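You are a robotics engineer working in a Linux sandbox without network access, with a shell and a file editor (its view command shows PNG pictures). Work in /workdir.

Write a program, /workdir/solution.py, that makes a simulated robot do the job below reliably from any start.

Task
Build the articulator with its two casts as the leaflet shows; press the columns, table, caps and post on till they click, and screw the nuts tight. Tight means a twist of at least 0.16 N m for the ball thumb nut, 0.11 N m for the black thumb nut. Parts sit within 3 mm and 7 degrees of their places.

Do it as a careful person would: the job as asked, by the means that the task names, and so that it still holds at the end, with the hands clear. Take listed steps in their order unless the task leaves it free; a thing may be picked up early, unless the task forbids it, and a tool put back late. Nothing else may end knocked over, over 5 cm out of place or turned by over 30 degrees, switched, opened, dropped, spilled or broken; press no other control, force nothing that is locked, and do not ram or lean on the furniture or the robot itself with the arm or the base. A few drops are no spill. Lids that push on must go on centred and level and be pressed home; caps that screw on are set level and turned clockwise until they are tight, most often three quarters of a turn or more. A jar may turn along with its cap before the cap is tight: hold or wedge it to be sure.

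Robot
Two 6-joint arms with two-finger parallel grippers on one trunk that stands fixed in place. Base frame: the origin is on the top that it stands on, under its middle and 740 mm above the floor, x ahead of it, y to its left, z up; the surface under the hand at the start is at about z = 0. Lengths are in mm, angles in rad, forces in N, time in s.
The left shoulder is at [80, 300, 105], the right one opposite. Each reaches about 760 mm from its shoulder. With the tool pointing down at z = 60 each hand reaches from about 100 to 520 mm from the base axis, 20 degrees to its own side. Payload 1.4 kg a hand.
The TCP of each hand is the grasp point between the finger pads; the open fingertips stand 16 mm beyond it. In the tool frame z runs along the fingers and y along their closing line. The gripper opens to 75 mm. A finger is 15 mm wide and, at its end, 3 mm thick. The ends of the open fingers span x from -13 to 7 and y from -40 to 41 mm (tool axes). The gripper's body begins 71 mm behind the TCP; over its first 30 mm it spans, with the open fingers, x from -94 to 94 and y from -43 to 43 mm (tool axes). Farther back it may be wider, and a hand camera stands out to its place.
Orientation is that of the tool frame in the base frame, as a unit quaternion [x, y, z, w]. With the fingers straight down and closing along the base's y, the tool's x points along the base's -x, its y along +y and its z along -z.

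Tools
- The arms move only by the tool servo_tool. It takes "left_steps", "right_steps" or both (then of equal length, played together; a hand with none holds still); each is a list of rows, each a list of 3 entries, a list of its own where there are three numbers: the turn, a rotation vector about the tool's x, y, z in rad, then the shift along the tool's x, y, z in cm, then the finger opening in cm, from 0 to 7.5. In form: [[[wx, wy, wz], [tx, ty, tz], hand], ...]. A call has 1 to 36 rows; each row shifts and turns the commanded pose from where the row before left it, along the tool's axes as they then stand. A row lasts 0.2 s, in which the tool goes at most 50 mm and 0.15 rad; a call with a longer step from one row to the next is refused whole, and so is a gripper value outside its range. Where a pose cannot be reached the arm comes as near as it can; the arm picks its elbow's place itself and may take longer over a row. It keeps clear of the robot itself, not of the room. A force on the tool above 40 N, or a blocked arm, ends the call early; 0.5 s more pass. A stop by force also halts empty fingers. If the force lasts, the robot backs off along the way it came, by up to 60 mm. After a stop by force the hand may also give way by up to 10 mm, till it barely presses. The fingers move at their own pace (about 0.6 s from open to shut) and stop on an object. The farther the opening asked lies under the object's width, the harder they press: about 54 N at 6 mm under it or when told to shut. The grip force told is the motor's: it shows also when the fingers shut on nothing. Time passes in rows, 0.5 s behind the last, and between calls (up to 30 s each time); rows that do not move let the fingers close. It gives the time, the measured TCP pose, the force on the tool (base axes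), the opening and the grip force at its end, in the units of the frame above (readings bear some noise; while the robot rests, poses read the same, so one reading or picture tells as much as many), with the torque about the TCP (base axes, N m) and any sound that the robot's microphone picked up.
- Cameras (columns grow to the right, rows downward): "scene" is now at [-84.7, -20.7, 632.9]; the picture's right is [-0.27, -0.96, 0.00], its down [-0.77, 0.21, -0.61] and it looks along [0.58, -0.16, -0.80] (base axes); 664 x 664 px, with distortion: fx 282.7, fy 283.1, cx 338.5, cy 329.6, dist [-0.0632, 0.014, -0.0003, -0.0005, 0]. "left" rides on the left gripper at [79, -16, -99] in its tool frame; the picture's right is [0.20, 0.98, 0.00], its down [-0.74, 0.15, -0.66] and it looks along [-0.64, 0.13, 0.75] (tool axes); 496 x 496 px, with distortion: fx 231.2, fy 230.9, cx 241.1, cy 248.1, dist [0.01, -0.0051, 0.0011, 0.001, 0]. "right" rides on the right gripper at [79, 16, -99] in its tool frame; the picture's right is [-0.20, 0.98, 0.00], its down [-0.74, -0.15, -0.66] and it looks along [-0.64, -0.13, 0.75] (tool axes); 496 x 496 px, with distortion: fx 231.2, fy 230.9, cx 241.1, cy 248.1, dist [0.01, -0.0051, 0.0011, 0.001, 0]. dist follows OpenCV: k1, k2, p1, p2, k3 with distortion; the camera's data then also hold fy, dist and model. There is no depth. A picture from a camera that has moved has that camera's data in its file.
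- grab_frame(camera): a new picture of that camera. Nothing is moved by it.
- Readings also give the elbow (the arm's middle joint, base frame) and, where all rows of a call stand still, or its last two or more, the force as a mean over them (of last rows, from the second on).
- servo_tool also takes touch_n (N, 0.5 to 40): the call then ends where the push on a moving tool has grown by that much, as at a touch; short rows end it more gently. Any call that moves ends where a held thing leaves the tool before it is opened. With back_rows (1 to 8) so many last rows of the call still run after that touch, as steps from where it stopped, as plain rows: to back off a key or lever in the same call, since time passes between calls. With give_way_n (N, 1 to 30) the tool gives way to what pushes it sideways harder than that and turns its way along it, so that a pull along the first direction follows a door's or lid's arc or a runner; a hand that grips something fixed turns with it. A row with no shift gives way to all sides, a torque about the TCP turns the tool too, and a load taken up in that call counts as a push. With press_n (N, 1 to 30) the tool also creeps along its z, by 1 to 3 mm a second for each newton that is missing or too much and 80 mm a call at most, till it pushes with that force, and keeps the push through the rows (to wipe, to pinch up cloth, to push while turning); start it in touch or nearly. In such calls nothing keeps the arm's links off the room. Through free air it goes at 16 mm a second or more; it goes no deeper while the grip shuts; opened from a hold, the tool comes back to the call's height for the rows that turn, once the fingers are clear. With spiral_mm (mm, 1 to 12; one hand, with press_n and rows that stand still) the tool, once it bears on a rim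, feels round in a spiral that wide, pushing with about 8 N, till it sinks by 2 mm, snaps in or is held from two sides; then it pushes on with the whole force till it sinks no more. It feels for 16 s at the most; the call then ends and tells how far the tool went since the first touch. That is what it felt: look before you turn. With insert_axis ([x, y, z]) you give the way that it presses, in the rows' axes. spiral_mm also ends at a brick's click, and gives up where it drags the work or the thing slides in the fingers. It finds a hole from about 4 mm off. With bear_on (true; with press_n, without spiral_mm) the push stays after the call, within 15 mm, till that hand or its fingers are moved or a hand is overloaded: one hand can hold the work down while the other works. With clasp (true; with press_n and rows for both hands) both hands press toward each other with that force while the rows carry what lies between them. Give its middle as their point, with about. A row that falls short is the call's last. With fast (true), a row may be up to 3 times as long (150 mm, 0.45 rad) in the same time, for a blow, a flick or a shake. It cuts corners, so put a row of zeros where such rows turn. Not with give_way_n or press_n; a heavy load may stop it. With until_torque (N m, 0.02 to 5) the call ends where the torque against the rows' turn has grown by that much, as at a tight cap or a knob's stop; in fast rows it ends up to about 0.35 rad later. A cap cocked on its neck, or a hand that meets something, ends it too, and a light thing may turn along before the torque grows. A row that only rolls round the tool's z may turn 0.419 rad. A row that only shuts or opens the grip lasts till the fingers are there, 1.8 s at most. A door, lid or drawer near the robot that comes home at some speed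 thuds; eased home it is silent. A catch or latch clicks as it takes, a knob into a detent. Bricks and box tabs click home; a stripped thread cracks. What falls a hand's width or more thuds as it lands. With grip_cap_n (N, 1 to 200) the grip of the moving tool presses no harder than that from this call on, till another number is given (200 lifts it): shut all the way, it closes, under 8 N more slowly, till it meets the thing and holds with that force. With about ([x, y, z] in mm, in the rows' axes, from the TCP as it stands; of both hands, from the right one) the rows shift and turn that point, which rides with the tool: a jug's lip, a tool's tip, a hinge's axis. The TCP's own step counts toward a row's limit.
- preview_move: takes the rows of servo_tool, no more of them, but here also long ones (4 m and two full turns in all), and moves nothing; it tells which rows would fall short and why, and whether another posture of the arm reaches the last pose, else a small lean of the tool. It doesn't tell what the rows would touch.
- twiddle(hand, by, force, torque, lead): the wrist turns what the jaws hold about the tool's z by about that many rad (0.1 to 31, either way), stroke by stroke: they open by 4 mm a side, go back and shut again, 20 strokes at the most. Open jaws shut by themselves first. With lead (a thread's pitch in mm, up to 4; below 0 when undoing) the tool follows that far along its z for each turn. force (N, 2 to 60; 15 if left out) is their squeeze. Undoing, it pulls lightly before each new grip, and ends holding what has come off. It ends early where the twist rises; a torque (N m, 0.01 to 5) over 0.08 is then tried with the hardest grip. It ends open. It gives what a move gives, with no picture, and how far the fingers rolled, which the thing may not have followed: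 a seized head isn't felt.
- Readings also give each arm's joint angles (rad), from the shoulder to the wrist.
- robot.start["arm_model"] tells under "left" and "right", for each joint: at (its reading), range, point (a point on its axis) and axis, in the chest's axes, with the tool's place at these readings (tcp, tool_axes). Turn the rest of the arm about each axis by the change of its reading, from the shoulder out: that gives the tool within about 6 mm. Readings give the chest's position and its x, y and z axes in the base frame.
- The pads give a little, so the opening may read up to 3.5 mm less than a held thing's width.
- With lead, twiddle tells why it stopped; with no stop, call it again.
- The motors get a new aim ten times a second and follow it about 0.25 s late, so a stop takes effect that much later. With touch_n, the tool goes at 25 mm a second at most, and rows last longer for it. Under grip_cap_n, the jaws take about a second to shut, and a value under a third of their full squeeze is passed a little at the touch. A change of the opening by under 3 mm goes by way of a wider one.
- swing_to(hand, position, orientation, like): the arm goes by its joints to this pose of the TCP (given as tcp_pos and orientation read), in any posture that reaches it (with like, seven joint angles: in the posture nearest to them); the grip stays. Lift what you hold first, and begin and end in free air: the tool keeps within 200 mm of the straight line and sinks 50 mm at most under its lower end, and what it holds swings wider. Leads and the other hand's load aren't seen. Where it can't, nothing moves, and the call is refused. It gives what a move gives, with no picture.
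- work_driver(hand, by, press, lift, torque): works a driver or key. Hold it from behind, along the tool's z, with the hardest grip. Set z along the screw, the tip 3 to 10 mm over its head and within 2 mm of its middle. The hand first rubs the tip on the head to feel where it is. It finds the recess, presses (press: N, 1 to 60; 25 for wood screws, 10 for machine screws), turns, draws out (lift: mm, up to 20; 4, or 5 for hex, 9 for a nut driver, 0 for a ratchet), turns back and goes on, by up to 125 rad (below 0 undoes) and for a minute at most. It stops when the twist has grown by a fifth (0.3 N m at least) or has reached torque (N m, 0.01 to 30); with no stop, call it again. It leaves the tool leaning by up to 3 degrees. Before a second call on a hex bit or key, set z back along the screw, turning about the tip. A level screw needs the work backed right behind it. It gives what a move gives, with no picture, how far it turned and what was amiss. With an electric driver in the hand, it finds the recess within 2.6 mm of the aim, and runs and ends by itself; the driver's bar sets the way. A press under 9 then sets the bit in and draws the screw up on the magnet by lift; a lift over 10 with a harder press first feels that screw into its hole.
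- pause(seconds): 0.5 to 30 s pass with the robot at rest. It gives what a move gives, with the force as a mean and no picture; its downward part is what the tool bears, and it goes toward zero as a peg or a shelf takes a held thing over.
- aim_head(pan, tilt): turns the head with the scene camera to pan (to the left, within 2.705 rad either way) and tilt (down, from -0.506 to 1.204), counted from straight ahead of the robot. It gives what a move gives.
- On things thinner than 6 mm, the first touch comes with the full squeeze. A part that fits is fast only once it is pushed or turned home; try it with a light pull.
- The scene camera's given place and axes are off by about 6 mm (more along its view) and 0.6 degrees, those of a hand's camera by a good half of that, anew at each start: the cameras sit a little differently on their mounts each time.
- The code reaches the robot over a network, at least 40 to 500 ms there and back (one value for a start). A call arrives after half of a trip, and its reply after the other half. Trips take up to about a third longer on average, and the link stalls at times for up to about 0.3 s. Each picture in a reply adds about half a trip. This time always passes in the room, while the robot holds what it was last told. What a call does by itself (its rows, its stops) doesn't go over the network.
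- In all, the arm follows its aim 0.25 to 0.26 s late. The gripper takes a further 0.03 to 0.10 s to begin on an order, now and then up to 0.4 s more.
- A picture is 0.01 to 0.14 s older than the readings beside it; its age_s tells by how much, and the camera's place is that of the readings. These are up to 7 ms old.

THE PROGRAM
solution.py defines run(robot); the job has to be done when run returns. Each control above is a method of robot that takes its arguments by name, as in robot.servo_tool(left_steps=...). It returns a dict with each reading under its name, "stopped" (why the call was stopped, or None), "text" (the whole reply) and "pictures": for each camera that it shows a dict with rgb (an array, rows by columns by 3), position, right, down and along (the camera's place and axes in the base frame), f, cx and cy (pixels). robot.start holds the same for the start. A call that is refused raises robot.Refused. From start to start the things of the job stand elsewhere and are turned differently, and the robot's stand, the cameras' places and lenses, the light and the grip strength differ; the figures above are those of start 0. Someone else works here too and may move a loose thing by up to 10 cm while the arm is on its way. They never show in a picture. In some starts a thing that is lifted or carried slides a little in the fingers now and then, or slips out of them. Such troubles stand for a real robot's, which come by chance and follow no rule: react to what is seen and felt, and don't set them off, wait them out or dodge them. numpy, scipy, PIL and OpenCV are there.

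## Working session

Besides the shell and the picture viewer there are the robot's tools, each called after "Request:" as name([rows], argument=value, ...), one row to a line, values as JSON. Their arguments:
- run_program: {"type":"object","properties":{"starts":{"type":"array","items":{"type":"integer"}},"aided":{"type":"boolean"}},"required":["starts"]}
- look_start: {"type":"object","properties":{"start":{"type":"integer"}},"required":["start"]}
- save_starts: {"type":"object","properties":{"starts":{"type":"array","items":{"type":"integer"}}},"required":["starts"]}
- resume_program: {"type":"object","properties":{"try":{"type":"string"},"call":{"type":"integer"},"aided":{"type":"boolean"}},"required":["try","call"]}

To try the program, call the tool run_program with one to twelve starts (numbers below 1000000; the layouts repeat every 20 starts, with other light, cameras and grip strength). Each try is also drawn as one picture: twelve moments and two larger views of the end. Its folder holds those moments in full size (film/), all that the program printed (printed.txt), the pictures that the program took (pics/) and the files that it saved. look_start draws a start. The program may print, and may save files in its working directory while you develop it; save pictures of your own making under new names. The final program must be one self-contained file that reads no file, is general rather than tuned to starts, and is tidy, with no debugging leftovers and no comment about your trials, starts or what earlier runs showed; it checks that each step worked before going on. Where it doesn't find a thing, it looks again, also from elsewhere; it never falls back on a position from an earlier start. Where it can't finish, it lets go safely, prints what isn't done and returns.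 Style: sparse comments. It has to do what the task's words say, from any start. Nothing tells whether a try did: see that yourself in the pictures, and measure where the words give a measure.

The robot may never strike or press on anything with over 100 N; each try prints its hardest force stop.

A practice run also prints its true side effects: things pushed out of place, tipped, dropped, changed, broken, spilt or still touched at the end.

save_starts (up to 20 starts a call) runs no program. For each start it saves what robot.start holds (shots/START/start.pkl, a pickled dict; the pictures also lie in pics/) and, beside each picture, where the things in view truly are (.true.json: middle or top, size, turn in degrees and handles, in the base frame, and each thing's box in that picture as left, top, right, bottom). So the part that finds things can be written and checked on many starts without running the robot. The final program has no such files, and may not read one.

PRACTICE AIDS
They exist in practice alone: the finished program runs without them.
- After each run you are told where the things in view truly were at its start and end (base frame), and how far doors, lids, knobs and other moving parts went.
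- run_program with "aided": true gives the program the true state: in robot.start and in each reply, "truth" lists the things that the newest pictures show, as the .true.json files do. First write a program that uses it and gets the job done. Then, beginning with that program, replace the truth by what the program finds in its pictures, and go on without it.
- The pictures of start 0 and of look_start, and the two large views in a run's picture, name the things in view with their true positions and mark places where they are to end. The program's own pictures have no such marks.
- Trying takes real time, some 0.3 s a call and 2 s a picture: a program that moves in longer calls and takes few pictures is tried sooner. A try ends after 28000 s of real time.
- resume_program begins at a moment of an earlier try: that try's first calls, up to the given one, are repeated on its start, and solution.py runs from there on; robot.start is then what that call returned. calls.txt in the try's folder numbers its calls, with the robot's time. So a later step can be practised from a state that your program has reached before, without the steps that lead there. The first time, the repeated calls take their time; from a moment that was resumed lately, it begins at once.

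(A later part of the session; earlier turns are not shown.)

```bash
cd /workdir; ls; wc -l src/*.py; cat src/a_geom.py src/b_arm.py src/c_cam.py
```

```text
dev
pics
runs
shots
solution.py
src
start0
   315 src/a_geom.py
    57 src/b_arm.py
   105 src/c_cam.py
   176 src/d_parts.py
   204 src/e_world.py
   212 src/f_view.py
   173 src/g_hunt.py
   190 src/h_arms.py
    99 src/i_plan.py
   165 src/j_eyes.py
   350 src/k_job.py
  2046 total
"""Builds the dental articulator of the leaflet.

Every part has a small solid model. The models' edges are fitted to the pictures in one Kalman
filter that also learns how far the arms and cameras lie from their readings.
Lengths are in mm. A part's frame has z up from its foot and x toward the articulator's hinge.
"""
import re
from collections import Counter, namedtuple
from functools import cached_property, lru_cache
from itertools import product

import cv2
import numpy as np
from scipy.spatial import ConvexHull
from scipy.spatial.transform import Rotation

HANDS = ('left', 'right')
UP = np.array([0., 0., 1.])


# ---------------------------------------------------------------- rigid motions

def rot(vector):
    return cv2.Rodrigues(np.asarray(vector, float))[0]


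def rotvec(matrix):
    return cv2.Rodrigues(matrix[:3, :3])[0].ravel()


def cross(a, b):
    return a[..., [1, 2, 0]] * b[..., [2, 0, 1]] - a[..., [2, 0, 1]] * b[..., [1, 2, 0]]


def pose(position=(0, 0, 0), matrix=None):
    T = np.eye(4)
    T[:3, 3] = position
    if matrix is not None:
        T[:3, :3] = matrix
    return T


def flat(x=0., y=0., z=0., yaw=0.):
    return pose((x, y, z), rot(UP * yaw))


def raised(T, height):
    return pose(T[:3, 3] + height * UP, T[:3, :3])


def inv(T):
    return pose(-T[:3, :3].T @ T[:3, 3], T[:3, :3].T)


def carry(T, points):
    return np.asarray(points, float) @ T[:3, :3].T + T[:3, 3]


def nudge(T, step):
    """T shifted by step[:3] and turned about its own origin by step[3:], both in outer axes."""
    return pose(T[:3, 3] + step[:3], rot(step[3:]) @ T[:3, :3])


def between(A, B):
    """The step that nudges A to B."""
    return np.concatenate([B[:3, 3] - A[:3, 3], rotvec(B[:3, :3] @ A[:3, :3].T)])


def skew(v):
    return np.array([[0, -v[2], v[1]], [v[2], 0, -v[0]], [-v[1], v[0], 0]])


def lever(offset):
    """Maps a step of a body about one point to the same step about a point at this offset."""
    A = np.eye(6)
    A[:3, 3:] = -skew(offset)
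    return A


def turned(matrix):
    A = np.zeros((6, 6))
    A[:3, :3] = A[3:, 3:] = matrix[:3, :3]
    return A


def unit(v):
    return v / np.maximum(np.linalg.norm(v, axis=-1, keepdims=True), 1e-9)


def norm(v):
    return float(np.dot(v, v)) ** .5


def angle(a, b):
    return np.arccos(np.clip(a @ b, -1, 1))


def toward(a, b, turn=None):
    """The rotation that takes the direction a to b, or only so far toward it."""
    return rot(unit(cross(a, b) + (0, 1e-7, 0)) * (angle(a, b) if turn is None else turn))


def yaw_of(T):
    return np.arctan2(T[1, 0], T[0, 0])


def tilt_of(T):
    return angle(T[:3, 2], UP)


def heading(vector):
    return np.arctan2(vector[1], vector[0])


def wrap(turn):
    return (turn + np.pi) % (2 * np.pi) - np.pi


# ---------------------------------------------------------------- solid models

def circle(radius, x=0., y=0., n=32):
    a = np.arange(n) * 2 * np.pi / n
    return np.c_[x + radius * np.cos(a), y + radius * np.sin(a)]


def rounded(x0, x1, y0, y1, radius):
    corners = ((x1, y1, -1, -1), (x0, y1, 1, -1), (x0, y0, 1, 1), (x1, y0, -1, 1))
    return np.array([(x + radius * (i + np.cos(a)), y + radius * (j + np.sin(a)))
                     for k, (x, y, i, j) in enumerate(corners)
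                     for a in (k + np.linspace(0, 1, 5)) * np.pi / 2])


def mirrored(half):
    """A counter-clockwise outline from its left half, listed from the rear to the front."""
    return np.array(list(half) + [(x, -y) for x, y in half[::-1] if y], float)


def box(x0, x1, y0, y1, z0, z1):
    return np.array(list(product((x0, x1), (y0, y1), (z0, z1))), float)


def thinned(points, cell):
    return np.unique(np.floor(points / cell), axis=0, return_index=True)[1]


Solid = namedtuple('Solid', 'planes middle radius colour hull pad')


class Shape:
    """Convex solids, and sample points on every edge that a picture could show."""

    def __init__(self, spacing=2.):
        self.spacing, self.solids, self.rows = spacing, [], [np.empty((0, 13))]

    def hull(self, points, colour='black', pad=0.):
        """A convex solid; pad is the room that it wants around it."""
        hull = ConvexHull(points)
        middle = (hull.min_bound + hull.max_bound) / 2
        self.solids.append(Solid(np.unique(np.round(hull.equations, 5), axis=0), middle,
                                 np.linalg.norm(hull.points - middle, axis=1).max(), colour, hull, pad))
        return self

    def edges(self, a, b, n1, n2, sharp):
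        """Edges from a to b between faces n1 and n2; blunt ones show only on the outline."""
        a, b, n1, n2 = np.broadcast_arrays(*map(np.atleast_2d, (a, b, n1, n2)))
        length = np.linalg.norm(b - a, axis=1)
        count = np.ceil(length / self.spacing).astype(int)
        i = np.repeat(np.arange(len(a)), count)
        share = (np.arange(len(i)) - (np.cumsum(count) - count)[i] + 0.5) / count[i]
        self.rows.append(np.c_[a[i] + (b - a)[i] * share[:, None], ((b - a) / count[:, None])[i],
                               n1[i], n2[i], np.broadcast_to(sharp, len(a))[i]])
        return self

    def loft(self, levels, colour, rims=None):
        """A solid through outlines [(z, polygon)]; rims lists the outlines that show as edges."""
        V = np.array([np.c_[p, np.full(len(p), z)] for z, p in levels])
        ahead = np.roll(V, -1, axis=1)
        faces = unit(cross(ahead[:-1] - V[:-1] + ahead[1:] - V[1:], V[1:] - V[:-1]))
        ends = np.broadcast_to(UP, (1,) + V.shape[1:])
        stack = np.concatenate([-ends, faces, ends])
        for k in range(len(V)):
            if rims is None or k in rims:
                self.edges(V[k], ahead[k], stack[k], stack[k + 1], True)
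            elif 0 < k < len(V) - 1 or k == len(V) - 1:
                self.edges(V[k], ahead[k], stack[k], stack[k + 1], False)
        for k, side in enumerate(faces):
            self.edges(V[k], V[k + 1], np.roll(side, 1, axis=0), side, False)
        return self.hull(V.reshape(-1, 3), colour)

    def prism(self, outline, z0, z1, colour, rims=None):
        return self.loft([(z0, outline), (z1, outline)], colour, rims)

    def lathe(self, profile, colour, x=0., y=0., rims=None):
        n = 32 if max(r for r, _ in profile) > 5 else 16
        return self.loft([(z, circle(r, x, y, n)) for r, z in profile], colour, rims)

    def rod(self, radius, z0, z1, colour, x=0., y=0., rims=None):
        return self.lathe([(radius, z0), (radius, z1)], colour, x, y, rims)

    def peg(self, radius, z0, z1, x=0., y=0., colour='steel', nose=3.):
        return self.lathe([(radius, z0), (radius, z1 - nose), (radius * .5, z1)], colour, x, y, rims=())

    def hole(self, radius, heights, x=0., y=0.):
        """Circles on upper faces, or at z = 0 on the underside."""
        for z in heights:
            rim = circle(radius, x, y, 16 if radius < 6 else 40)
            rim, normal = np.c_[rim, np.full(len(rim), z)], UP if z else -UP
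            self.edges(rim, np.roll(rim, -1, axis=0), normal, normal, True)
        return self

    def done(self):
        rows = np.concatenate(self.rows)
        self.point, self.step, self.n1, self.n2 = (rows[:, i:i + 3] for i in (0, 3, 6, 9))
        self.sharp = rows[:, 12] > 0
        self.corners = np.concatenate([s.hull.points for s in self.solids])
        self.low, self.high = self.corners.min(0), self.corners.max(0)
        self.middle, self.colours = (self.low + self.high) / 2, sorted({s.colour for s in self.solids})
        self.radius = np.linalg.norm(self.corners - self.middle, axis=1).max()
        self.reversal = pose(2 * self.solids[0].middle[2] * UP, rot((np.pi, 0, 0)))
        return self

    @cached_property
    def skin(self):
        """Points all over the surface, their normals and their colours."""
        found, chance = [], np.random.default_rng(0)
        for k, solid in enumerate(self.solids):
            a, b, c = solid.hull.points[solid.hull.simplices].transpose(1, 0, 2)
            area = np.linalg.norm(cross(b - a, c - a), axis=1) / 2
            i = chance.choice(len(area), int(area.sum() / self.spacing ** 2) + 8, p=area / area.sum())
            u, v, w = chance.dirichlet(np.ones(3), len(i)).T[..., None]
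            found.append(np.c_[u * a[i] + v * b[i] + w * c[i], solid.hull.equations[i, :3], np.full(len(i), k)])
        found = np.concatenate(found)
        for solid in self.solids:
            found = found[((found[:, :3] + .3 * found[:, 3:6]) @ solid.planes[:, :3].T + solid.planes[:, 3]).max(1) > 0]
        found = found[thinned(found[:, :3], 2 * self.spacing)]
        return found[:, :3], found[:, 3:6], np.array([s.colour for s in self.solids])[found[:, 6].astype(int)]

    @cached_property
    def colour(self):
        """The colour that shows most from above."""
        colours, counts = np.unique(self.skin[2][self.skin[1][:, 2] > -.5], return_counts=True)
        return colours[counts.argmax()]

    @cached_property
    def outermost(self):
        return self.corners[ConvexHull(self.corners).vertices]

    @cached_property
    def cloud(self):
        points = np.r_[self.corners, self.point, self.skin[0]]
        return points[thinned(points, 2 * self.spacing)]

    @cached_property
    def centre(self):
        """The centre of mass."""
        corners = np.concatenate([np.insert(s.hull.points[s.hull.simplices], 0, s.hull.points.mean(0), axis=1) for s in self.solids])
        return np.average(corners.mean(1), axis=0, weights=abs(np.linalg.det(corners[:, 1:] - corners[:, :1])))

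    @cached_property
    def footings(self):
        """The upward directions, in the shape's frame, in which it can rest on level ground."""
        planes = np.unique(np.round(ConvexHull(self.corners).equations, 4), axis=0)
        height = -planes[:, :3] @ self.centre - planes[:, 3]
        feet = self.centre + height[:, None] * planes[:, :3]
        return -unit(planes[((feet @ planes[:, :3].T + planes[:, 3]).max(1) < .02) & (height < 40), :3])

    def settle(self, up):
        """The footing to which the shape tips when it is let go with this direction upward."""
        arms = self.corners - self.centre
        for _ in range(60):
            foot = arms[(arms @ up).argmin()]
            up = unit(up + .04 * unit(foot - (foot @ up) * up))
        return self.footings[(self.footings @ up).argmax()]

    def lying(self, matrix):
        """The pose with these axes in which the shape touches z = 0 with its middle over the origin."""
        return pose(-(matrix @ self.middle) * (1, 1, 0) - (self.corners @ matrix[2]).min() * UP, matrix)

    def showing(self, eye):
        """Indices of the samples that lie on an edge as seen from eye."""
        view = unit(eye - self.point)
        a, b = (self.n1 * view).sum(1), (self.n2 * view).sum(1)
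        return np.flatnonzero((a * b < 0) | (self.sharp & (a > .1) & (b > .1)))

    def hides(self, eye, points, margin=-0.25):
        return self.sight(eye, points, margin) < 1

    def sight(self, eye, points, margin):
        """Which share of the way from eye to each point is free of the shape."""
        free, ray = np.ones(len(points)), points - eye
        way = unit(ray)

        def near(index, middle, radius):
            along = way[index] @ (middle - eye)
            return index[(middle - eye) @ (middle - eye) - along ** 2 < (radius + max(margin, 0)) ** 2]

        close = near(np.arange(len(points)), self.middle, self.radius)
        for planes, middle, radius, *_ in self.solids if len(close) else ():
            i = near(close, middle, radius)
            if len(i):
                rate = ray[i] @ planes[:, :3].T
                t = (margin - planes[:, :3] @ eye - planes[:, 3]) / np.where(abs(rate) < 1e-9, 1e-9, rate)
                enter = np.where(rate < -1e-9, t, 0).max(1)
                free[i] = np.where((enter > 0) & (enter < np.minimum(np.where(rate >= -1e-9, t, 1).min(1), free[i])), enter, free[i])
        return free

    def distance(self, points, reach=25.):
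        """A lower bound of the points' least distance from the padded shape."""
        least = reach
        points = points[((points > self.low - reach - 10) & (points < self.high + reach + 10)).all(1)]
        for solid in self.solids if len(points) else ():
            near = points[((points - solid.middle) ** 2).sum(1) < (solid.radius + solid.pad + max(least, 0)) ** 2]
            if len(near):
                least = min(least, (near @ solid.planes[:, :3].T + solid.planes[:, 3]).max(1).min() - solid.pad)
        return least

# ---------------------------------------------------------------- arm kinematics

class Chain:
    """The six turning joints of one arm."""
    JOINTS = [0, 1, 3, 4, 5, 6]
    MASSES = np.array([1.4, 1., .8, .8]) * (np.arange(6)[:, None] <= (1, 2, 3, 5))

    def __init__(self, model, chest):
        self.at, self.range, self.point, axis = (np.array(model[k], float)[self.JOINTS]
                                                 for k in ('at', 'range', 'point', 'axis'))
        self.axis, self.point = unit(axis), self.point + chest
        u, _, v = np.linalg.svd(np.array(model['tool_axes'], float).T)
        self.tool = pose(np.array(model['tcp']) + chest, u @ v)
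        self.twist = np.zeros((6, 4, 4))
        self.twist[:, :3, :3], self.twist[:, :3, 3] = [skew(a) for a in self.axis], cross(self.point, self.axis)

    def forward(self, q):
        """The tool's pose, its Jacobian, and a point on each joint's axis."""
        turn = (q - self.at)[:, None, None]
        links = np.eye(4) + np.sin(turn) * self.twist + (1 - np.cos(turn)) * (self.twist @ self.twist)
        for i in range(1, 6):
            links[i] = links[i - 1] @ links[i]
        axes = (links[:, :3, :3] @ self.axis[:, :, None])[..., 0]
        points = (links[:, :3, :3] @ self.point[:, :, None])[..., 0] + links[:, :3, 3]
        T = links[5] @ self.tool
        return T, np.concatenate([cross(axes, T[:3, 3] - points).T, axes.T]), points

    def solve(self, T, q=None):
        """Joint angles for the pose, or None where the arm is too short."""
        if q is None:
            q = np.array([0, .3, 1.6, 1., np.pi / 2, 0])
            out = carry(T, (-43, 0, -167)) - self.point[0]
            q[0] = np.arctan2(out[1], out[0]) * self.axis[0, 2]
            now, J, _ = self.forward(q)
            x = T[:3, 0] - J[3:, 5] * (J[3:, 5] @ T[:3, 0])
            q[5] = np.arctan2(cross(now[:3, 0], x) @ J[3:, 5], now[:3, 0] @ x)
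        for _ in range(16):
            now, J, _ = self.forward(q)
            error = between(now, T)
            if norm(error[:3]) < .02 and norm(error[3:]) < 1e-4:
                return q if q[2] > .3 else None
            step = np.linalg.solve(J + 1e-6 * np.eye(6), error)
            if q[2] < .1:
                break
            q = q + step * min(1, .5 / abs(step).max())
        return None

    def room(self, q):
        """How far the joints are from their ends."""
        return -1. if q is None else min((q - self.range[:, 0]).min(), (self.range[:, 1] - q).min())

    def weight(self, q):
        """Roughly the torque of gravity on each joint, in N m."""
        T, J, points = self.forward(q)
        centres = np.array([(points[1] + points[2]) / 2, (points[2] + points[3]) / 2, points[4], carry(T, (-43, 0, -90))])
        return (cross(self.MASSES @ centres - self.MASSES.sum(1)[:, None] * points, UP) * J[3:].T).sum(1) * -.0098

# ---------------------------------------------------------------- pictures

# Redness and yellowness with their spreads, and the range of brightness, in the light that makes the board BOARD_COLOUR.
TINTS = {'black': (1, -1.5, 2.2, 3, 0, 62), 'blue': (-10, -40, 5, 11, 10, 110), 'board': (-3, -9, 2.2, 3, 35, 110),
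         'brass': (6, 17, 4, 8, 18, 170), 'green': (-24, 8, 7, 4.5, 20, 170), 'orange': (20, 25, 6, 7, 35, 180),
         'pink': (27, 7, 7, 4.5, 25, 160), 'red': (37, 18, 11, 6.5, 10, 140), 'sand': (4, 12, 2.5, 4, 55, 200),
         'sky': (-3, -6, 3, 5, 30, 180), 'steel': (0, -2.5, 3, 3.5, 45, 300), 'teal': (-25, -15, 8, 4.5, 25, 180),
         'white': (0, -1, 2.5, 3.5, 62, 300), 'wood': (7.5, 11, 2.2, 3.5, 40, 150), 'yellow': (6, 31, 4, 8, 50, 190)}
BOARD_COLOUR = np.array([62., 70., 88.])


class Picture:
    """One camera frame with its lens, and the edge measures that the fitting needs."""
    BINS = 8

    def __init__(self, data):
        self.rgb = np.asarray(data['rgb'])
        self.size = self.rgb.shape[0]
        self.focal = np.array([data['f'], data.get('fy', data['f'])], np.float32)
        self.centre = np.array([data['cx'], data['cy']], np.float32)
        self.dist = np.array(data.get('dist', np.zeros(5)), np.float32)
        u, _, v = np.linalg.svd(np.array([data['right'], data['down'], data['along']], float).T)
        self.told = pose(data['position'], u @ v)
        self.image = cv2.GaussianBlur(self.rgb.astype(np.float32), (0, 0), 0.6)
        self.balance(np.array([128, 130, 134]) / np.median(self.image[::4, ::4].reshape(-1, 3), axis=0))

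    def project(self, local):
        x, y = np.moveaxis(local[..., :2] / np.maximum(local[..., 2:], 1.), -1, 0)
        k1, k2, p1, p2, _ = self.dist
        r2 = np.minimum(x * x + y * y, 4.)
        gain = 1 + r2 * (k1 + k2 * r2)
        return np.stack([x * gain + 2 * p1 * x * y + p2 * (r2 + 2 * x * x),
                         y * gain + p1 * (r2 + 2 * y * y) + 2 * p2 * x * y], -1) * self.focal + self.centre

    def inside(self, pixels, border=5):
        return ((pixels > border) & (pixels < self.size - 1 - border)).all(-1)

    def sample(self, pixels, how=cv2.INTER_LINEAR):
        grid = np.asarray(pixels, np.float32)
        grid = grid.reshape(len(grid), -1, 2)
        out = [cv2.remap(self.image, g, None, how, borderMode=cv2.BORDER_REPLICATE)
               for g in np.array_split(grid, len(grid) // 30000 + 1)]
        return np.concatenate(out).reshape(np.shape(pixels)[:-1] + (3,))

    def cells(self, pixels):
        u, v = np.moveaxis(np.clip(pixels + .5, 0, self.size - 1).astype(np.int32), -1, 0)
        return v * self.size + u

    def balance(self, gain):
        r, g, b = (self.image * gain.astype(np.float32)).reshape(-1, 3).T
        total = r + g + b
        self.hues, self.maps = (100 * (r - g) / (total + 30), 50 * (r + g - 2 * b) / (total + 30), total / 3), {}

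    def tint(self, colour):
        """How well every pixel fits a colour (0 to 1)."""
        if colour not in self.maps:
            (a, b, light), (a0, b0, da, db, dark, bright) = self.hues, TINTS[colour]
            off = ((a - a0) / da) ** 2 + ((b - b0) / db) ** 2 + (np.maximum(np.maximum(dark - light, light - bright), 0) / 8) ** 2
            self.maps[colour] = 1 / (1 + (off / 3) ** 2)
        return self.maps[colour]

    def tint_score(self, pixels, colours):
        cells = self.cells(pixels)
        return sum(self.tint(c)[cells[..., colours == c]].sum(-1) for c in set(colours)) / max(len(colours), 1)

    def edge_score(self, pixels, normals, weights, blur):
        bins = np.rint(np.arctan2(normals[..., 1], normals[..., 0]) / np.pi * self.BINS).astype(np.int32) % self.BINS
        return (self.edge_map(blur).ravel()[bins * self.size ** 2 + self.cells(pixels)] * weights).mean(-1)

    def edge_map(self, blur):
        """For each edge direction, how much every pixel looks like such an edge (0 to 1)."""
        if blur not in self.maps:
            gx, gy = (cv2.Sobel(self.image, cv2.CV_32F, *d, scale=1 / 8) for d in ((1, 0), (0, 1)))
            xx, xy, yy = (gx * gx).sum(2), (gx * gy).sum(2), (gy * gy).sum(2)
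            size = np.sqrt(xx + yy)
            around = cv2.dilate(size, np.ones((3, 3)))
            strength = size / (around + 4) * (size / (around + 1e-3)) ** 2
            way = np.arctan2(2 * xy, xx - yy)
            layers = [strength * np.maximum(np.cos(way - k * 2 * np.pi / self.BINS), 0) ** 2
                      for k in range(self.BINS)]
            grow = np.ones((2 * int(blur // 2) + 1,) * 2)
            self.maps[blur] = np.array([cv2.GaussianBlur(cv2.dilate(m.astype(np.float32), grow), (0, 0), .7 * blur)
                                        for m in layers])
        return self.maps[blur]

    def find_edges(self, pixels, normals, reach):
        """Offset along each normal to the likeliest edge, its strength and its step in brightness."""
        offsets = np.arange(-reach - 1, reach + 1.01, 0.5)
        along = normals[:, ::-1] * (1, -1)
        line = pixels[:, None] + offsets[None, :, None] * normals[:, None]
        profile = sum(self.sample(line + s * along[:, None], cv2.INTER_CUBIC) for s in (-.7, .7)) / 2
        slope = profile[:, 2:] - profile[:, :-2]
        size = np.linalg.norm(slope, axis=2)
        mid, before, after = size[:, 1:-1], size[:, :-2], size[:, 2:]
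        offsets = offsets[2:-2]
        peak = np.where((mid >= before) & (mid > after), mid, 0)
        k = (np.sqrt(peak) * np.exp(-.5 * (offsets / (.6 * reach)) ** 2)).argmax(1)
        i = np.arange(len(k))
        bend = np.minimum(before[i, k] + after[i, k] - 2 * mid[i, k], -1e-6)
        offset = offsets[k] + np.clip(.25 * (before[i, k] - after[i, k]) / bend, -.25, .25)
        near, far = profile[i, np.maximum(k - 1, 0)], profile[i, np.minimum(k + 5, profile.shape[1] - 1)]
        contrast = (far - near).sum(1) / ((far + near).sum(1) + 1)
        return offset, peak[i, k], contrast
```

```bash
cd /workdir; cat src/d_parts.py src/e_world.py
```

```text
# ---------------------------------------------------------------- the kit and the hands

PLATE = mirrored([(27.4, 22), (17.95, 31.9), (-7.95, 27.9), (-23.35, 14.95), (-27.35, 0)])
ARCH = mirrored([(21.8, 24.5), (-7.5, 13.7), (-12, 10.4), (-14.8, 6.2), (-16, 2)])
SIDES = (1, -1)


def ridge(shape, half_width, z0, z1, colour, rims):
    """Adds a band that follows the dental arch."""
    way = unit(np.diff(ARCH, axis=0))
    normal = np.c_[way[:, 1], -way[:, 0]]
    mitre = (normal[1:] + normal[:-1]) / (1 + (normal[1:] * normal[:-1]).sum(1))[:, None]
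    out = np.r_[normal[:1], mitre, normal[-1:]] * half_width
    line = {(side, z): np.c_[ARCH + side * out, np.full(len(ARCH), z)] for side in SIDES for z in (z0, z1)}
    for i in range(len(way)):
        shape.hull(np.concatenate([points[i:i + 2] for points in line.values()]), colour)
    for (side, z), points in line.items() if rims else ():
        shape.edges(points[:-1], points[1:], side * np.c_[normal, np.zeros(len(way))], UP * np.sign(z - (z0 + z1) / 2), True)
    return shape


def base_shape():
    shape = Shape().prism(rounded(-21.3, 21.3, -74.8, 74.8, 8.6), 0, 17.4, 'white')
    shape.prism(mirrored([(-21.3, 45.7), (-79.7, 35.9), (-135.1, 20)]), 0, 17.4, 'white')
    for side, colour in zip(SIDES, ('red', 'blue')):
        shape.rod(14.5, 17, 17.5, colour, 0, 55 * side, rims=()).hole(14.5, [17.5], 0, 55 * side)
        shape.peg(4, 17.4, 31, 0, 55 * side)
    return shape.peg(3.6, 17.4, 25, -42).peg(2.6, 17.4, 25, -76).peg(3, 17.4, 26, -118)


def column_shape(colour):
    return Shape().rod(9.35, 0, 66.7, colour).peg(3, 66.7, 86)


def bar_shape():
    shape = Shape().prism(rounded(-10.9, 10.9, -67.9, 67.9, 6), 0, 10, 'steel')
    for y in (-55, -28, 28, 55):
        shape.hole(3.6, [10], 0, y)
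    return shape


def ball_nut_shape():
    ball = [(5 * np.cos(a), 27.5 + 5 * np.sin(a)) for a in np.linspace(-1, 1.45, 9)]
    shape = Shape().rod(11.65, 0, 12.7, 'brass').lathe([(5.4, 12.7), (2.9, 16)], 'steel', rims=(0,))
    return shape.rod(2.8, 16, 23.3, 'steel', rims=()).lathe(ball, 'steel', rims=())


def green_shape():
    shape = Shape().prism(PLATE, 0, 8.7, 'green').hole(4.2, [0, 8.7], 18).hole(3.2, [0, 8.7], -16)
    return shape.peg(3.1, 8.7, 15.8, 8, 16, 'green').peg(3.1, 8.7, 15.8, 8, -16, 'green')


def lower_shape():
    shape = Shape().prism(PLATE, 0, 14.4, 'white').prism(PLATE, 14.4, 27.2, 'sand', rims=(1,))
    return ridge(shape.hole(3.5, [0], 8, 16).hole(3.5, [0], 8, -16), 4.5, 27.2, 40, 'sand', False)


def upper_shape():
    shape = Shape().prism(PLATE, 12.7, 25.1, 'sky').prism(PLATE, 25.1, 39.6, 'white', rims=(1,))
    shape.peg(3.1, 39.6, 47, 8, 16, 'white').peg(3.1, 39.6, 47, 8, -16, 'white')
    return ridge(shape, 4.5, 0, 12.7, 'sky', False)


def orange_shape():
    shape = Shape().prism(PLATE, 0, 8.7, 'orange').hole(3.5, [0, 8.7], 8, 16).hole(3.5, [0, 8.7], 8, -16)
    return shape.peg(3, 8.7, 16.7, 19).peg(2.5, 8.7, 27, -5.6, nose=1)


def frame_shape():
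    shape = Shape().prism(mirrored([(13, 67.9), (-13, 67.9)]), 0, 10, 'steel')
    shape.prism(mirrored([(-13, 22), (-129.9, 11.9)]), 0, 10, 'steel')
    shape.rows = [rows[(abs(rows[:, 0] + 13) > .01) | (abs(rows[:, 1]) > 21.99)] for rows in shape.rows]
    for side in SIDES:
        shape.prism(rounded(-12.5, 12.5, 55 * side - 12.5, 55 * side + 12.5, 1.5), 10, 16.5, 'black')
        shape.peg(3, 16.5, 24.5, 0, 55 * side).hole(3.1, [0, 10], 0, 28 * side)
    return shape.peg(3, 10, 18).hole(4, [0, 10], -41).hole(4, [0, 10], -66).hole(4.6, [0, 10], -118)


def lock_pin_shape():
    return Shape().rod(6.9, 41, 57, 'yellow').lathe([(1.2, 0), (2.4, 3), (2.4, 41)], 'steel', rims=())


def incisal_pin_shape():
    shape = Shape().lathe([(1.5, 0), (3.9, 6), (3.9, 104)], 'steel', rims=())
    return shape.rod(6.9, 104, 122, 'steel').peg(3, 122, 130)


def knob_shape(radius, height, colour, chamfer=.05):
    return Shape().lathe([(radius, 0), (radius, height - chamfer), (radius - chamfer, height)], colour, rims=(0, 2)).hole(3.3, [0])


# A grip is its middle (x, y), the heights that the pads may cover, the closing direction (None: any) and the width.
Grip = namedtuple('Grip', 'x y low high way width')
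# A part sits at seat on another, meets it depth mm earlier, and looks the same in so many turns (0: round).
Part = namedtuple('Part', 'shape on seat depth joint turns grips')


def round_part(shape, on, seat, depth, joint, low, high, width):
    return Part(shape.done(), on, seat, depth, joint, 0, [Grip(0, 0, low, high, None, width)])


def plate_part(shape, on, seat, depth, low, high):
    return Part(shape.done(), on, seat, depth, 'rest', 1, [
        Grip(2, 3.7, low, high, .84, 61.2), Grip(2, -3.7, low, high, -.84, 61.2),
        Grip(0, 0, low, high, 0, 55), Grip(16.5, 0, low, high, np.pi / 2, 63.8)])


PARTS = {
    'red column': round_part(column_shape('red'), 'base', (0, 55, 18.3), 13, 'click', 40, 66, 18.8),
    'blue column': round_part(column_shape('blue'), 'base', (0, -55, 18.3), 13, 'click', 40, 66, 18.8),
    'cross bar': Part(bar_shape().done(), 'base', (0, 0, 85.8), 18.3, 'rest', 2, [Grip(0, 0, 1.8, 10, 0, 22)]),
    'left ball nut': round_part(ball_nut_shape(), 'red column', (0, 0, 77.7), 8.3, 'screw', 4, 12.5, 23.3),
    'right ball nut': round_part(ball_nut_shape(), 'blue column', (0, 0, 77.7), 8.3, 'screw', 4, 12.5, 23.3),
    'green plate': plate_part(green_shape(), 'base', (-60, 0, 18), 7.5, 1.8, 8.7),
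    'incisal table': round_part(knob_shape(15.9, 11.8, 'black', 1), 'base', (-118, 0, 18), 8.5, 'click', 3.5, 11, 32),
    'lower cast': plate_part(lower_shape(), 'green plate', (0, 0, 8.8), 7.2, 17, 27),
    'wax bite': Part(ridge(Shape(), 7.85, 0, 11, 'pink', True).done(), 'lower cast', (-1.5, 0, 36), 4, 'rest', 1,
                     [Grip(8, 19.4 * side, 2, 11, 1.924 * side, 15.8) for side in SIDES]),
    'upper cast': plate_part(upper_shape(), 'lower cast', (0, 0, 43), 4, 22, 39),
    'orange plate': plate_part(orange_shape(), 'upper cast', (0, 0, 39.7), 7.4, 1.8, 8.7),
    'upper frame': Part(frame_shape().done(), 'base', (0, 0, 118), 18, 'rest', 1, [Grip(-36, 0, 2, 10, np.pi / 2, 41)]),
    'black nut': round_part(knob_shape(14.6, 13.7, 'black', .75), 'orange plate', (-5.8, 0, 18.7), 8.3, 'screw', 4, 13, 29.3),
    'post': round_part(knob_shape(7.47, 32.9, 'white'), 'upper frame', (0, 0, 10), 8, 'click', 14, 32, 15),
    'left teal cap': round_part(knob_shape(11.05, 11.9, 'teal', .65), 'upper frame', (0, 55, 16.5), 8, 'click', 3.5, 11, 22.3),
    'right teal cap': round_part(knob_shape(11.05, 11.9, 'teal', .65), 'upper frame', (0, -55, 16.5), 8, 'click', 3.5, 11, 22.3),
    'incisal pin': round_part(incisal_pin_shape(), 'upper frame', (-118, 0, -88.4), 98.4, 'pin', 105, 122, 13.8),
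    'left lock pin': round_part(lock_pin_shape(), 'upper frame', (0, 28, -31), 41, 'pin', 44, 57, 13.8),
    'right lock pin': round_part(lock_pin_shape(), 'upper frame', (0, -28, -31), 41, 'pin', 44, 57, 13.8),
    'red cap': round_part(knob_shape(8.87, 11.9, 'red'), 'incisal pin', (0, 0, 122), 8, 'click', 3.5, 11, 17.8),
}
BOARD = Shape(5).prism(rounded(-149.6, 149.6, -349.6, 349.6, 12), -8, 0, 'board').done()
SHAPES = {'board': BOARD, 'base': base_shape().done(), 'rack': Shape().prism(rounded(-12, 12, -55, 55, 3.3), 0, 34, 'wood').done(),
          **{name: part.shape for name, part in PARTS.items()}}
TURNS = {'board': 2, 'base': 1, 'rack': 2, **{name: part.turns for name, part in PARTS.items()}}
PINS = [name for name, part in PARTS.items() if part.joint == 'pin']
PLAIN = ['incisal table', 'black nut', 'post', 'left teal cap', 'right teal cap', 'red cap']
RACK_HOLES = (-40, 0, 40)
THREAD = 6.6
TIGHT = {'left ball nut': .16, 'right ball nut': .16, 'black nut': .11}
COVERS = {'left ball nut': 'cross bar', 'lower cast': 'green plate', 'wax bite': 'lower cast', 'upper cast': 'wax bite',
          'orange plate': 'upper cast', 'upper frame': 'orange plate', 'black nut': 'upper frame', 'red cap': 'incisal pin'}


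@lru_cache(None)
def rests(name):
    """The poses in which a thing can lie on level ground, upright first."""
    ups, found = SHAPES[name].footings, [] if name in PINS else [UP]
    if TURNS[name] == 0:
        ups = np.c_[np.hypot(ups[:, 0], ups[:, 1]), 0 * ups[:, 0], ups[:, 2]]
    for up in ups[np.argsort(-ups[:, 2])]:
        if all(up @ other < .99 for other in found) and (up[2] > -.9 or name != 'cross bar'):
            found.append(up)
    return [SHAPES[name].lying(toward(up, UP)) for up in found]


FINGER = ((16.3, -4.7, 2.6), (2.9, -17, 4.9), (-11.6, -27, 7.4), (-49.4, -54, 23.3), (-60, -64, 26))


@lru_cache(None)
def hand_shape(hand, gap):
    """The gripper with its camera in the tool frame; the edges are the fingers' outlines."""
    shape, eye = Shape(), np.array([79., -16. if hand == 'left' else 16., -99.])
    for side in SIDES:
        slices = [box(back, 6.2, side * gap / 2, side * (gap / 2 + thick), z, z) for z, back, thick in FINGER]
        for near, far, pad in zip(slices, slices[1:], (0, 1.5, 2.5, 4)):
            shape.hull(np.r_[near, far], pad=pad)
        outline = np.array([(-26, 0, -10.1), (-17, 0, 2.9), (-4.7, 0, 16.3), (5, 0, 16.3), (6, 2.6, 16.3),
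                            (6.35, 7.4, -11.65), (6.2, 23.3, -49.4)]) * (1, side, 1) + (0, side * gap / 2, 0)
        i = np.array([0, 1, 3, 4, 5])
        shape.edges(outline[i], outline[i + 1], unit(eye), unit(eye), True)
    shape.hull(box(-88, 7, -gap / 2 - 26, gap / 2 + 26, -72, -59), pad=4).hull(box(-94, 8, -43, 43, -101, -59), pad=4)
    shape.hull(box(-80, -6, -37, 37, -215, -101), pad=8)
    shape.hull(np.r_[box(-17, 17, -18, 18, -22, 14) + eye, box(-6, -6, -12, 12, -150, -110)], pad=8)
    return shape.done()


# ---------------------------------------------------------------- the filter

def spread(shift, lift, tip, twist):
    """Standard deviations of a pose step: sideways, up, tipping and about the upright."""
    return np.array([shift, shift, lift, tip, tip, twist], float)


class Node:
    """A pose in the frame of a parent, with six error states from index on."""

    def __init__(self, name, index, shape=None):
        self.name, self.shape, self.states = name, shape, slice(index, index + 6)
        self.parent, self.local, self.known = None, np.eye(4), False


class World:
    """Where the things, hands and cameras truly are, with one covariance over all of it."""
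    PLAY = np.array([.002, .002, .0025, .003, .003, .003])

    def __init__(self, start, shapes):
        names = list(shapes) + ['scene'] + [hand + end for hand in HANDS for end in (' camera', ' foot')]
        self.nodes = {name: Node(name, 6 * i, shapes.get(name)) for i, name in enumerate(names)}
        self.errors = {hand: slice(6 * len(names) + 18 * i, 6 * len(names) + 18 * i + 18) for i, hand in enumerate(HANDS)}
        self.size = 6 * len(names) + 36
        self.cover = np.zeros((self.size, self.size))
        self.chains = {hand: Chain(start['arm_model'][hand], np.array(start['chest position'])) for hand in HANDS}
        self.joint_errors = {hand: np.zeros((3, 6)) for hand in HANDS}
        self.q, self.read, self.gap, self.mounts, self.located = {}, {}, {}, {}, {}
        self.sense(start)
        for hand in HANDS:
            self.joint_errors[hand][1, 3] = .005
            self.loosen(hand + ' foot', (8, 4, 3, .008, .014, 0), self.chains[hand].point[1])
            sigma = np.r_[.012, .018, .02, .038, .03, .04, 0, .0007, .0015, .006, .005, 0, self.PLAY]
            self.cover[self.errors[hand], self.errors[hand]] = np.diag(sigma ** 2)
            self.mounts[hand] = inv(self.read[hand]) @ Picture(start['pictures'][hand]).told
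            self.put(hand + ' camera', hand, self.mounts[hand], (3.2, 2.2, 3.4, .005, .005, .005))

    def sense(self, reply):
        for hand in HANDS:
            self.q.setdefault(hand, np.array(reply[hand + '_joint angles'])[Chain.JOINTS])
            T = pose(reply[hand + '_tcp_pos'], Rotation.from_quat(reply[hand + '_orientation']).as_matrix())
            self.follow(hand, T, np.array(reply[hand + '_joint angles'])[Chain.JOINTS])
            self.gap[hand] = reply[hand + '_finger_gap']

    def follow(self, hand, T, q):
        """Takes in a read pose. What the joints err beyond offset and sag fades as they travel."""
        exact = self.chains[hand].solve(T, q)
        q = exact if exact is not None and abs(exact - q).max() < .1 else q
        travel = abs(q - self.q[hand])
        keep = np.exp(-travel / .4 - travel.max() / .6 - .05 * (travel.max() > .002))
        play = np.arange(self.errors[hand].stop - 6, self.errors[hand].stop)
        self.joint_errors[hand] = self.joint_errors[hand] * [np.ones(6), np.ones(6), keep]
        self.cover[play] *= keep[:, None]
        self.cover[:, play] *= keep
        self.cover[play, play] += self.PLAY ** 2 * (1 - keep ** 2)
        self.read[hand], self.q[hand], self.located = T, q, {}

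    def joints(self, hand, T, near=None):
        """The joint readings at which the hand truly has the pose T; None out of reach."""
        q = self.chains[hand].solve(inv(self.nodes[hand + ' foot'].local) @ T, near)
        return None if q is None else q - self.slack(hand, q - self.joint_errors[hand][0])

    def tool(self, hand, q):
        """The true pose of the hand at the joint readings q, and its joints' places."""
        foot = self.nodes[hand + ' foot'].local
        T, _, joints = self.chains[hand].forward(q + self.slack(hand, q))
        return foot @ T, carry(foot, joints)

    def slack(self, hand, q):
        """How far the joints truly stand from the readings q."""
        offset, sag, play = self.joint_errors[hand]
        return offset + sag * self.chains[hand].weight(q) + play * np.exp(-abs(q - self.q[hand]).max() / .4)

    def at(self, name):
        return self.locate(name)[0]

    def locate(self, name):
        """The pose in the base frame and its Jacobian over the states."""
        if name not in self.located:
            self.located[name] = self.work_out(name)
        return self.located[name]

    def work_out(self, name):
        J = np.zeros((6, self.size))
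        if name is None:
            return np.eye(4), J
        if name in HANDS:
            q, chain = self.q[name], self.chains[name]
            T, Jq, _ = chain.forward(q + self.slack(name, q))
            foot, J = self.locate(name + ' foot')
            J = lever(foot[:3, :3] @ T[:3, 3]) @ J
            J[:, self.errors[name]] = turned(foot) @ np.c_[Jq, Jq * chain.weight(q), Jq]
            return foot @ T, J
        node = self.nodes[name]
        parent, J = self.locate(node.parent)
        T = parent @ node.local
        J = lever(T[:3, 3] - parent[:3, 3]) @ J
        J[:, node.states] = turned(parent)
        return T, J

    def relative(self, name, parent):
        (T, J), (P, Jp) = self.locate(name), self.locate(parent)
        return inv(P) @ T, turned(P).T @ (J - lever(T[:3, 3] - P[:3, 3]) @ Jp)

    def doubt(self, name, parent):
        J = self.relative(name, parent)[1]
        return np.sqrt(np.maximum(((J @ self.cover) * J).sum(1), 0))

    def put(self, name, parent, local, sigma):
        node = self.nodes[name]
        node.parent, node.local, node.known, self.located = parent, local, True, {}
        self.cover[node.states] = self.cover[:, node.states] = 0
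        self.loosen(name, sigma)

    def forget(self, name):
        """Marks a thing as missing; it keeps its last place as a hint."""
        self.attach(name, 'board')
        self.nodes[name].known = False

    def flip(self, name):
        node = self.nodes[name]
        A = lever(node.local[:3, :3] @ node.shape.reversal[:3, 3])
        node.local, self.located = node.local @ node.shape.reversal, {}
        self.cover[node.states] = A @ self.cover[node.states]
        self.cover[:, node.states] = self.cover[:, node.states] @ A.T

    def swap(self, one, other):
        a, b, order = self.nodes[one], self.nodes[other], np.arange(self.size)
        (a.parent, a.local, a.known), (b.parent, b.local, b.known) = (b.parent, b.local, b.known), (a.parent, a.local, a.known)
        order[np.r_[a.states, b.states]] = np.r_[b.states, a.states]
        self.cover, self.located = self.cover[np.ix_(order, order)], {}

    def loosen(self, name, sigma, about=(0, 0, 0), axes=np.eye(3)):
        node = self.nodes[name]
        A = lever(-node.local[:3, :3] @ np.asarray(about, float)) @ turned(axes)
        self.cover[node.states, node.states] += A @ np.diag(np.square(sigma)) @ A.T

    def loosen_alone(self, name, sigma):
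        """Loosens a thing without what lies on it."""
        children = [n for n, node in self.nodes.items() if node.parent == name]
        for child in children:
            self.attach(child, None)
        self.loosen(name, sigma)
        for child in children:
            self.attach(child, name)

    def attach(self, name, parent):
        node = self.nodes[name]
        node.local, J = self.relative(name, parent)
        node.parent, self.located = parent, {}
        self.cover[node.states] = J @ self.cover
        self.cover[:, node.states] = self.cover @ J.T

    def expect(self, name, parent, local, sigma):
        """Takes in that name lies about there in the parent's frame."""
        now, J = self.relative(name, parent)
        gain = self.cover @ J.T @ np.linalg.inv(J @ self.cover @ J.T + np.diag(np.square(sigma)))
        self.apply(gain @ between(now, local))
        self.cover = self.cover - gain @ J @ self.cover

    def apply(self, step):
        self.located = {}
        for node in self.nodes.values():
            node.local = nudge(node.local, step[node.states])
        for hand in HANDS:
            self.joint_errors[hand] = self.joint_errors[hand] + step[self.errors[hand]].reshape(3, 6)

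    def save(self):
        return [(n.parent, n.local, n.known) for n in self.nodes.values()], dict(self.joint_errors), self.cover.copy()

    def restore(self, saved):
        for node, state in zip(self.nodes.values(), saved[0]):
            node.parent, node.local, node.known = state
        self.joint_errors, self.cover, self.located = dict(saved[1]), saved[2].copy(), {}

    def things(self):
        return [name for name, node in self.nodes.items() if node.shape and self.known(name)]

    def known(self, name):
        return name not in self.nodes or (self.nodes[name].known and self.known(self.nodes[name].parent))

    def root(self, name):
        """The loose thing that name is a part of, or lies on."""
        parent = self.nodes[name].parent if name in self.nodes else None
        return self.root(parent) if parent in SHAPES and parent != 'board' else name

    def family(self, name):
        return [name] + [kin for n, node in self.nodes.items() if node.parent == name and node.known and node.shape for kin in self.family(n)]

    def shape(self, name):
        return hand_shape(name, round(self.gap[name])) if name in HANDS else self.nodes[name].shape

    def rods(self, hand, q=None):
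        """The arm's links, each as two ends and a radius."""
        p = self.tool(hand, self.q[hand] if q is None else q)[1]
        return [(p[0] - 60 * UP, p[1], 50), (p[1], p[2], 45), (p[2], p[3], 45), (p[3], p[5], 42)]

    def limbs(self, hand):
        shape, ball = Shape(8), unit(np.r_[box(-1, 1, -1, 1, -1, 1), np.eye(3), -np.eye(3)])
        for a, b, radius in self.rods(hand):
            shape.hull(np.r_[a + (radius + 12) * ball, b + (radius + 12) * ball])
        return shape.done()
```

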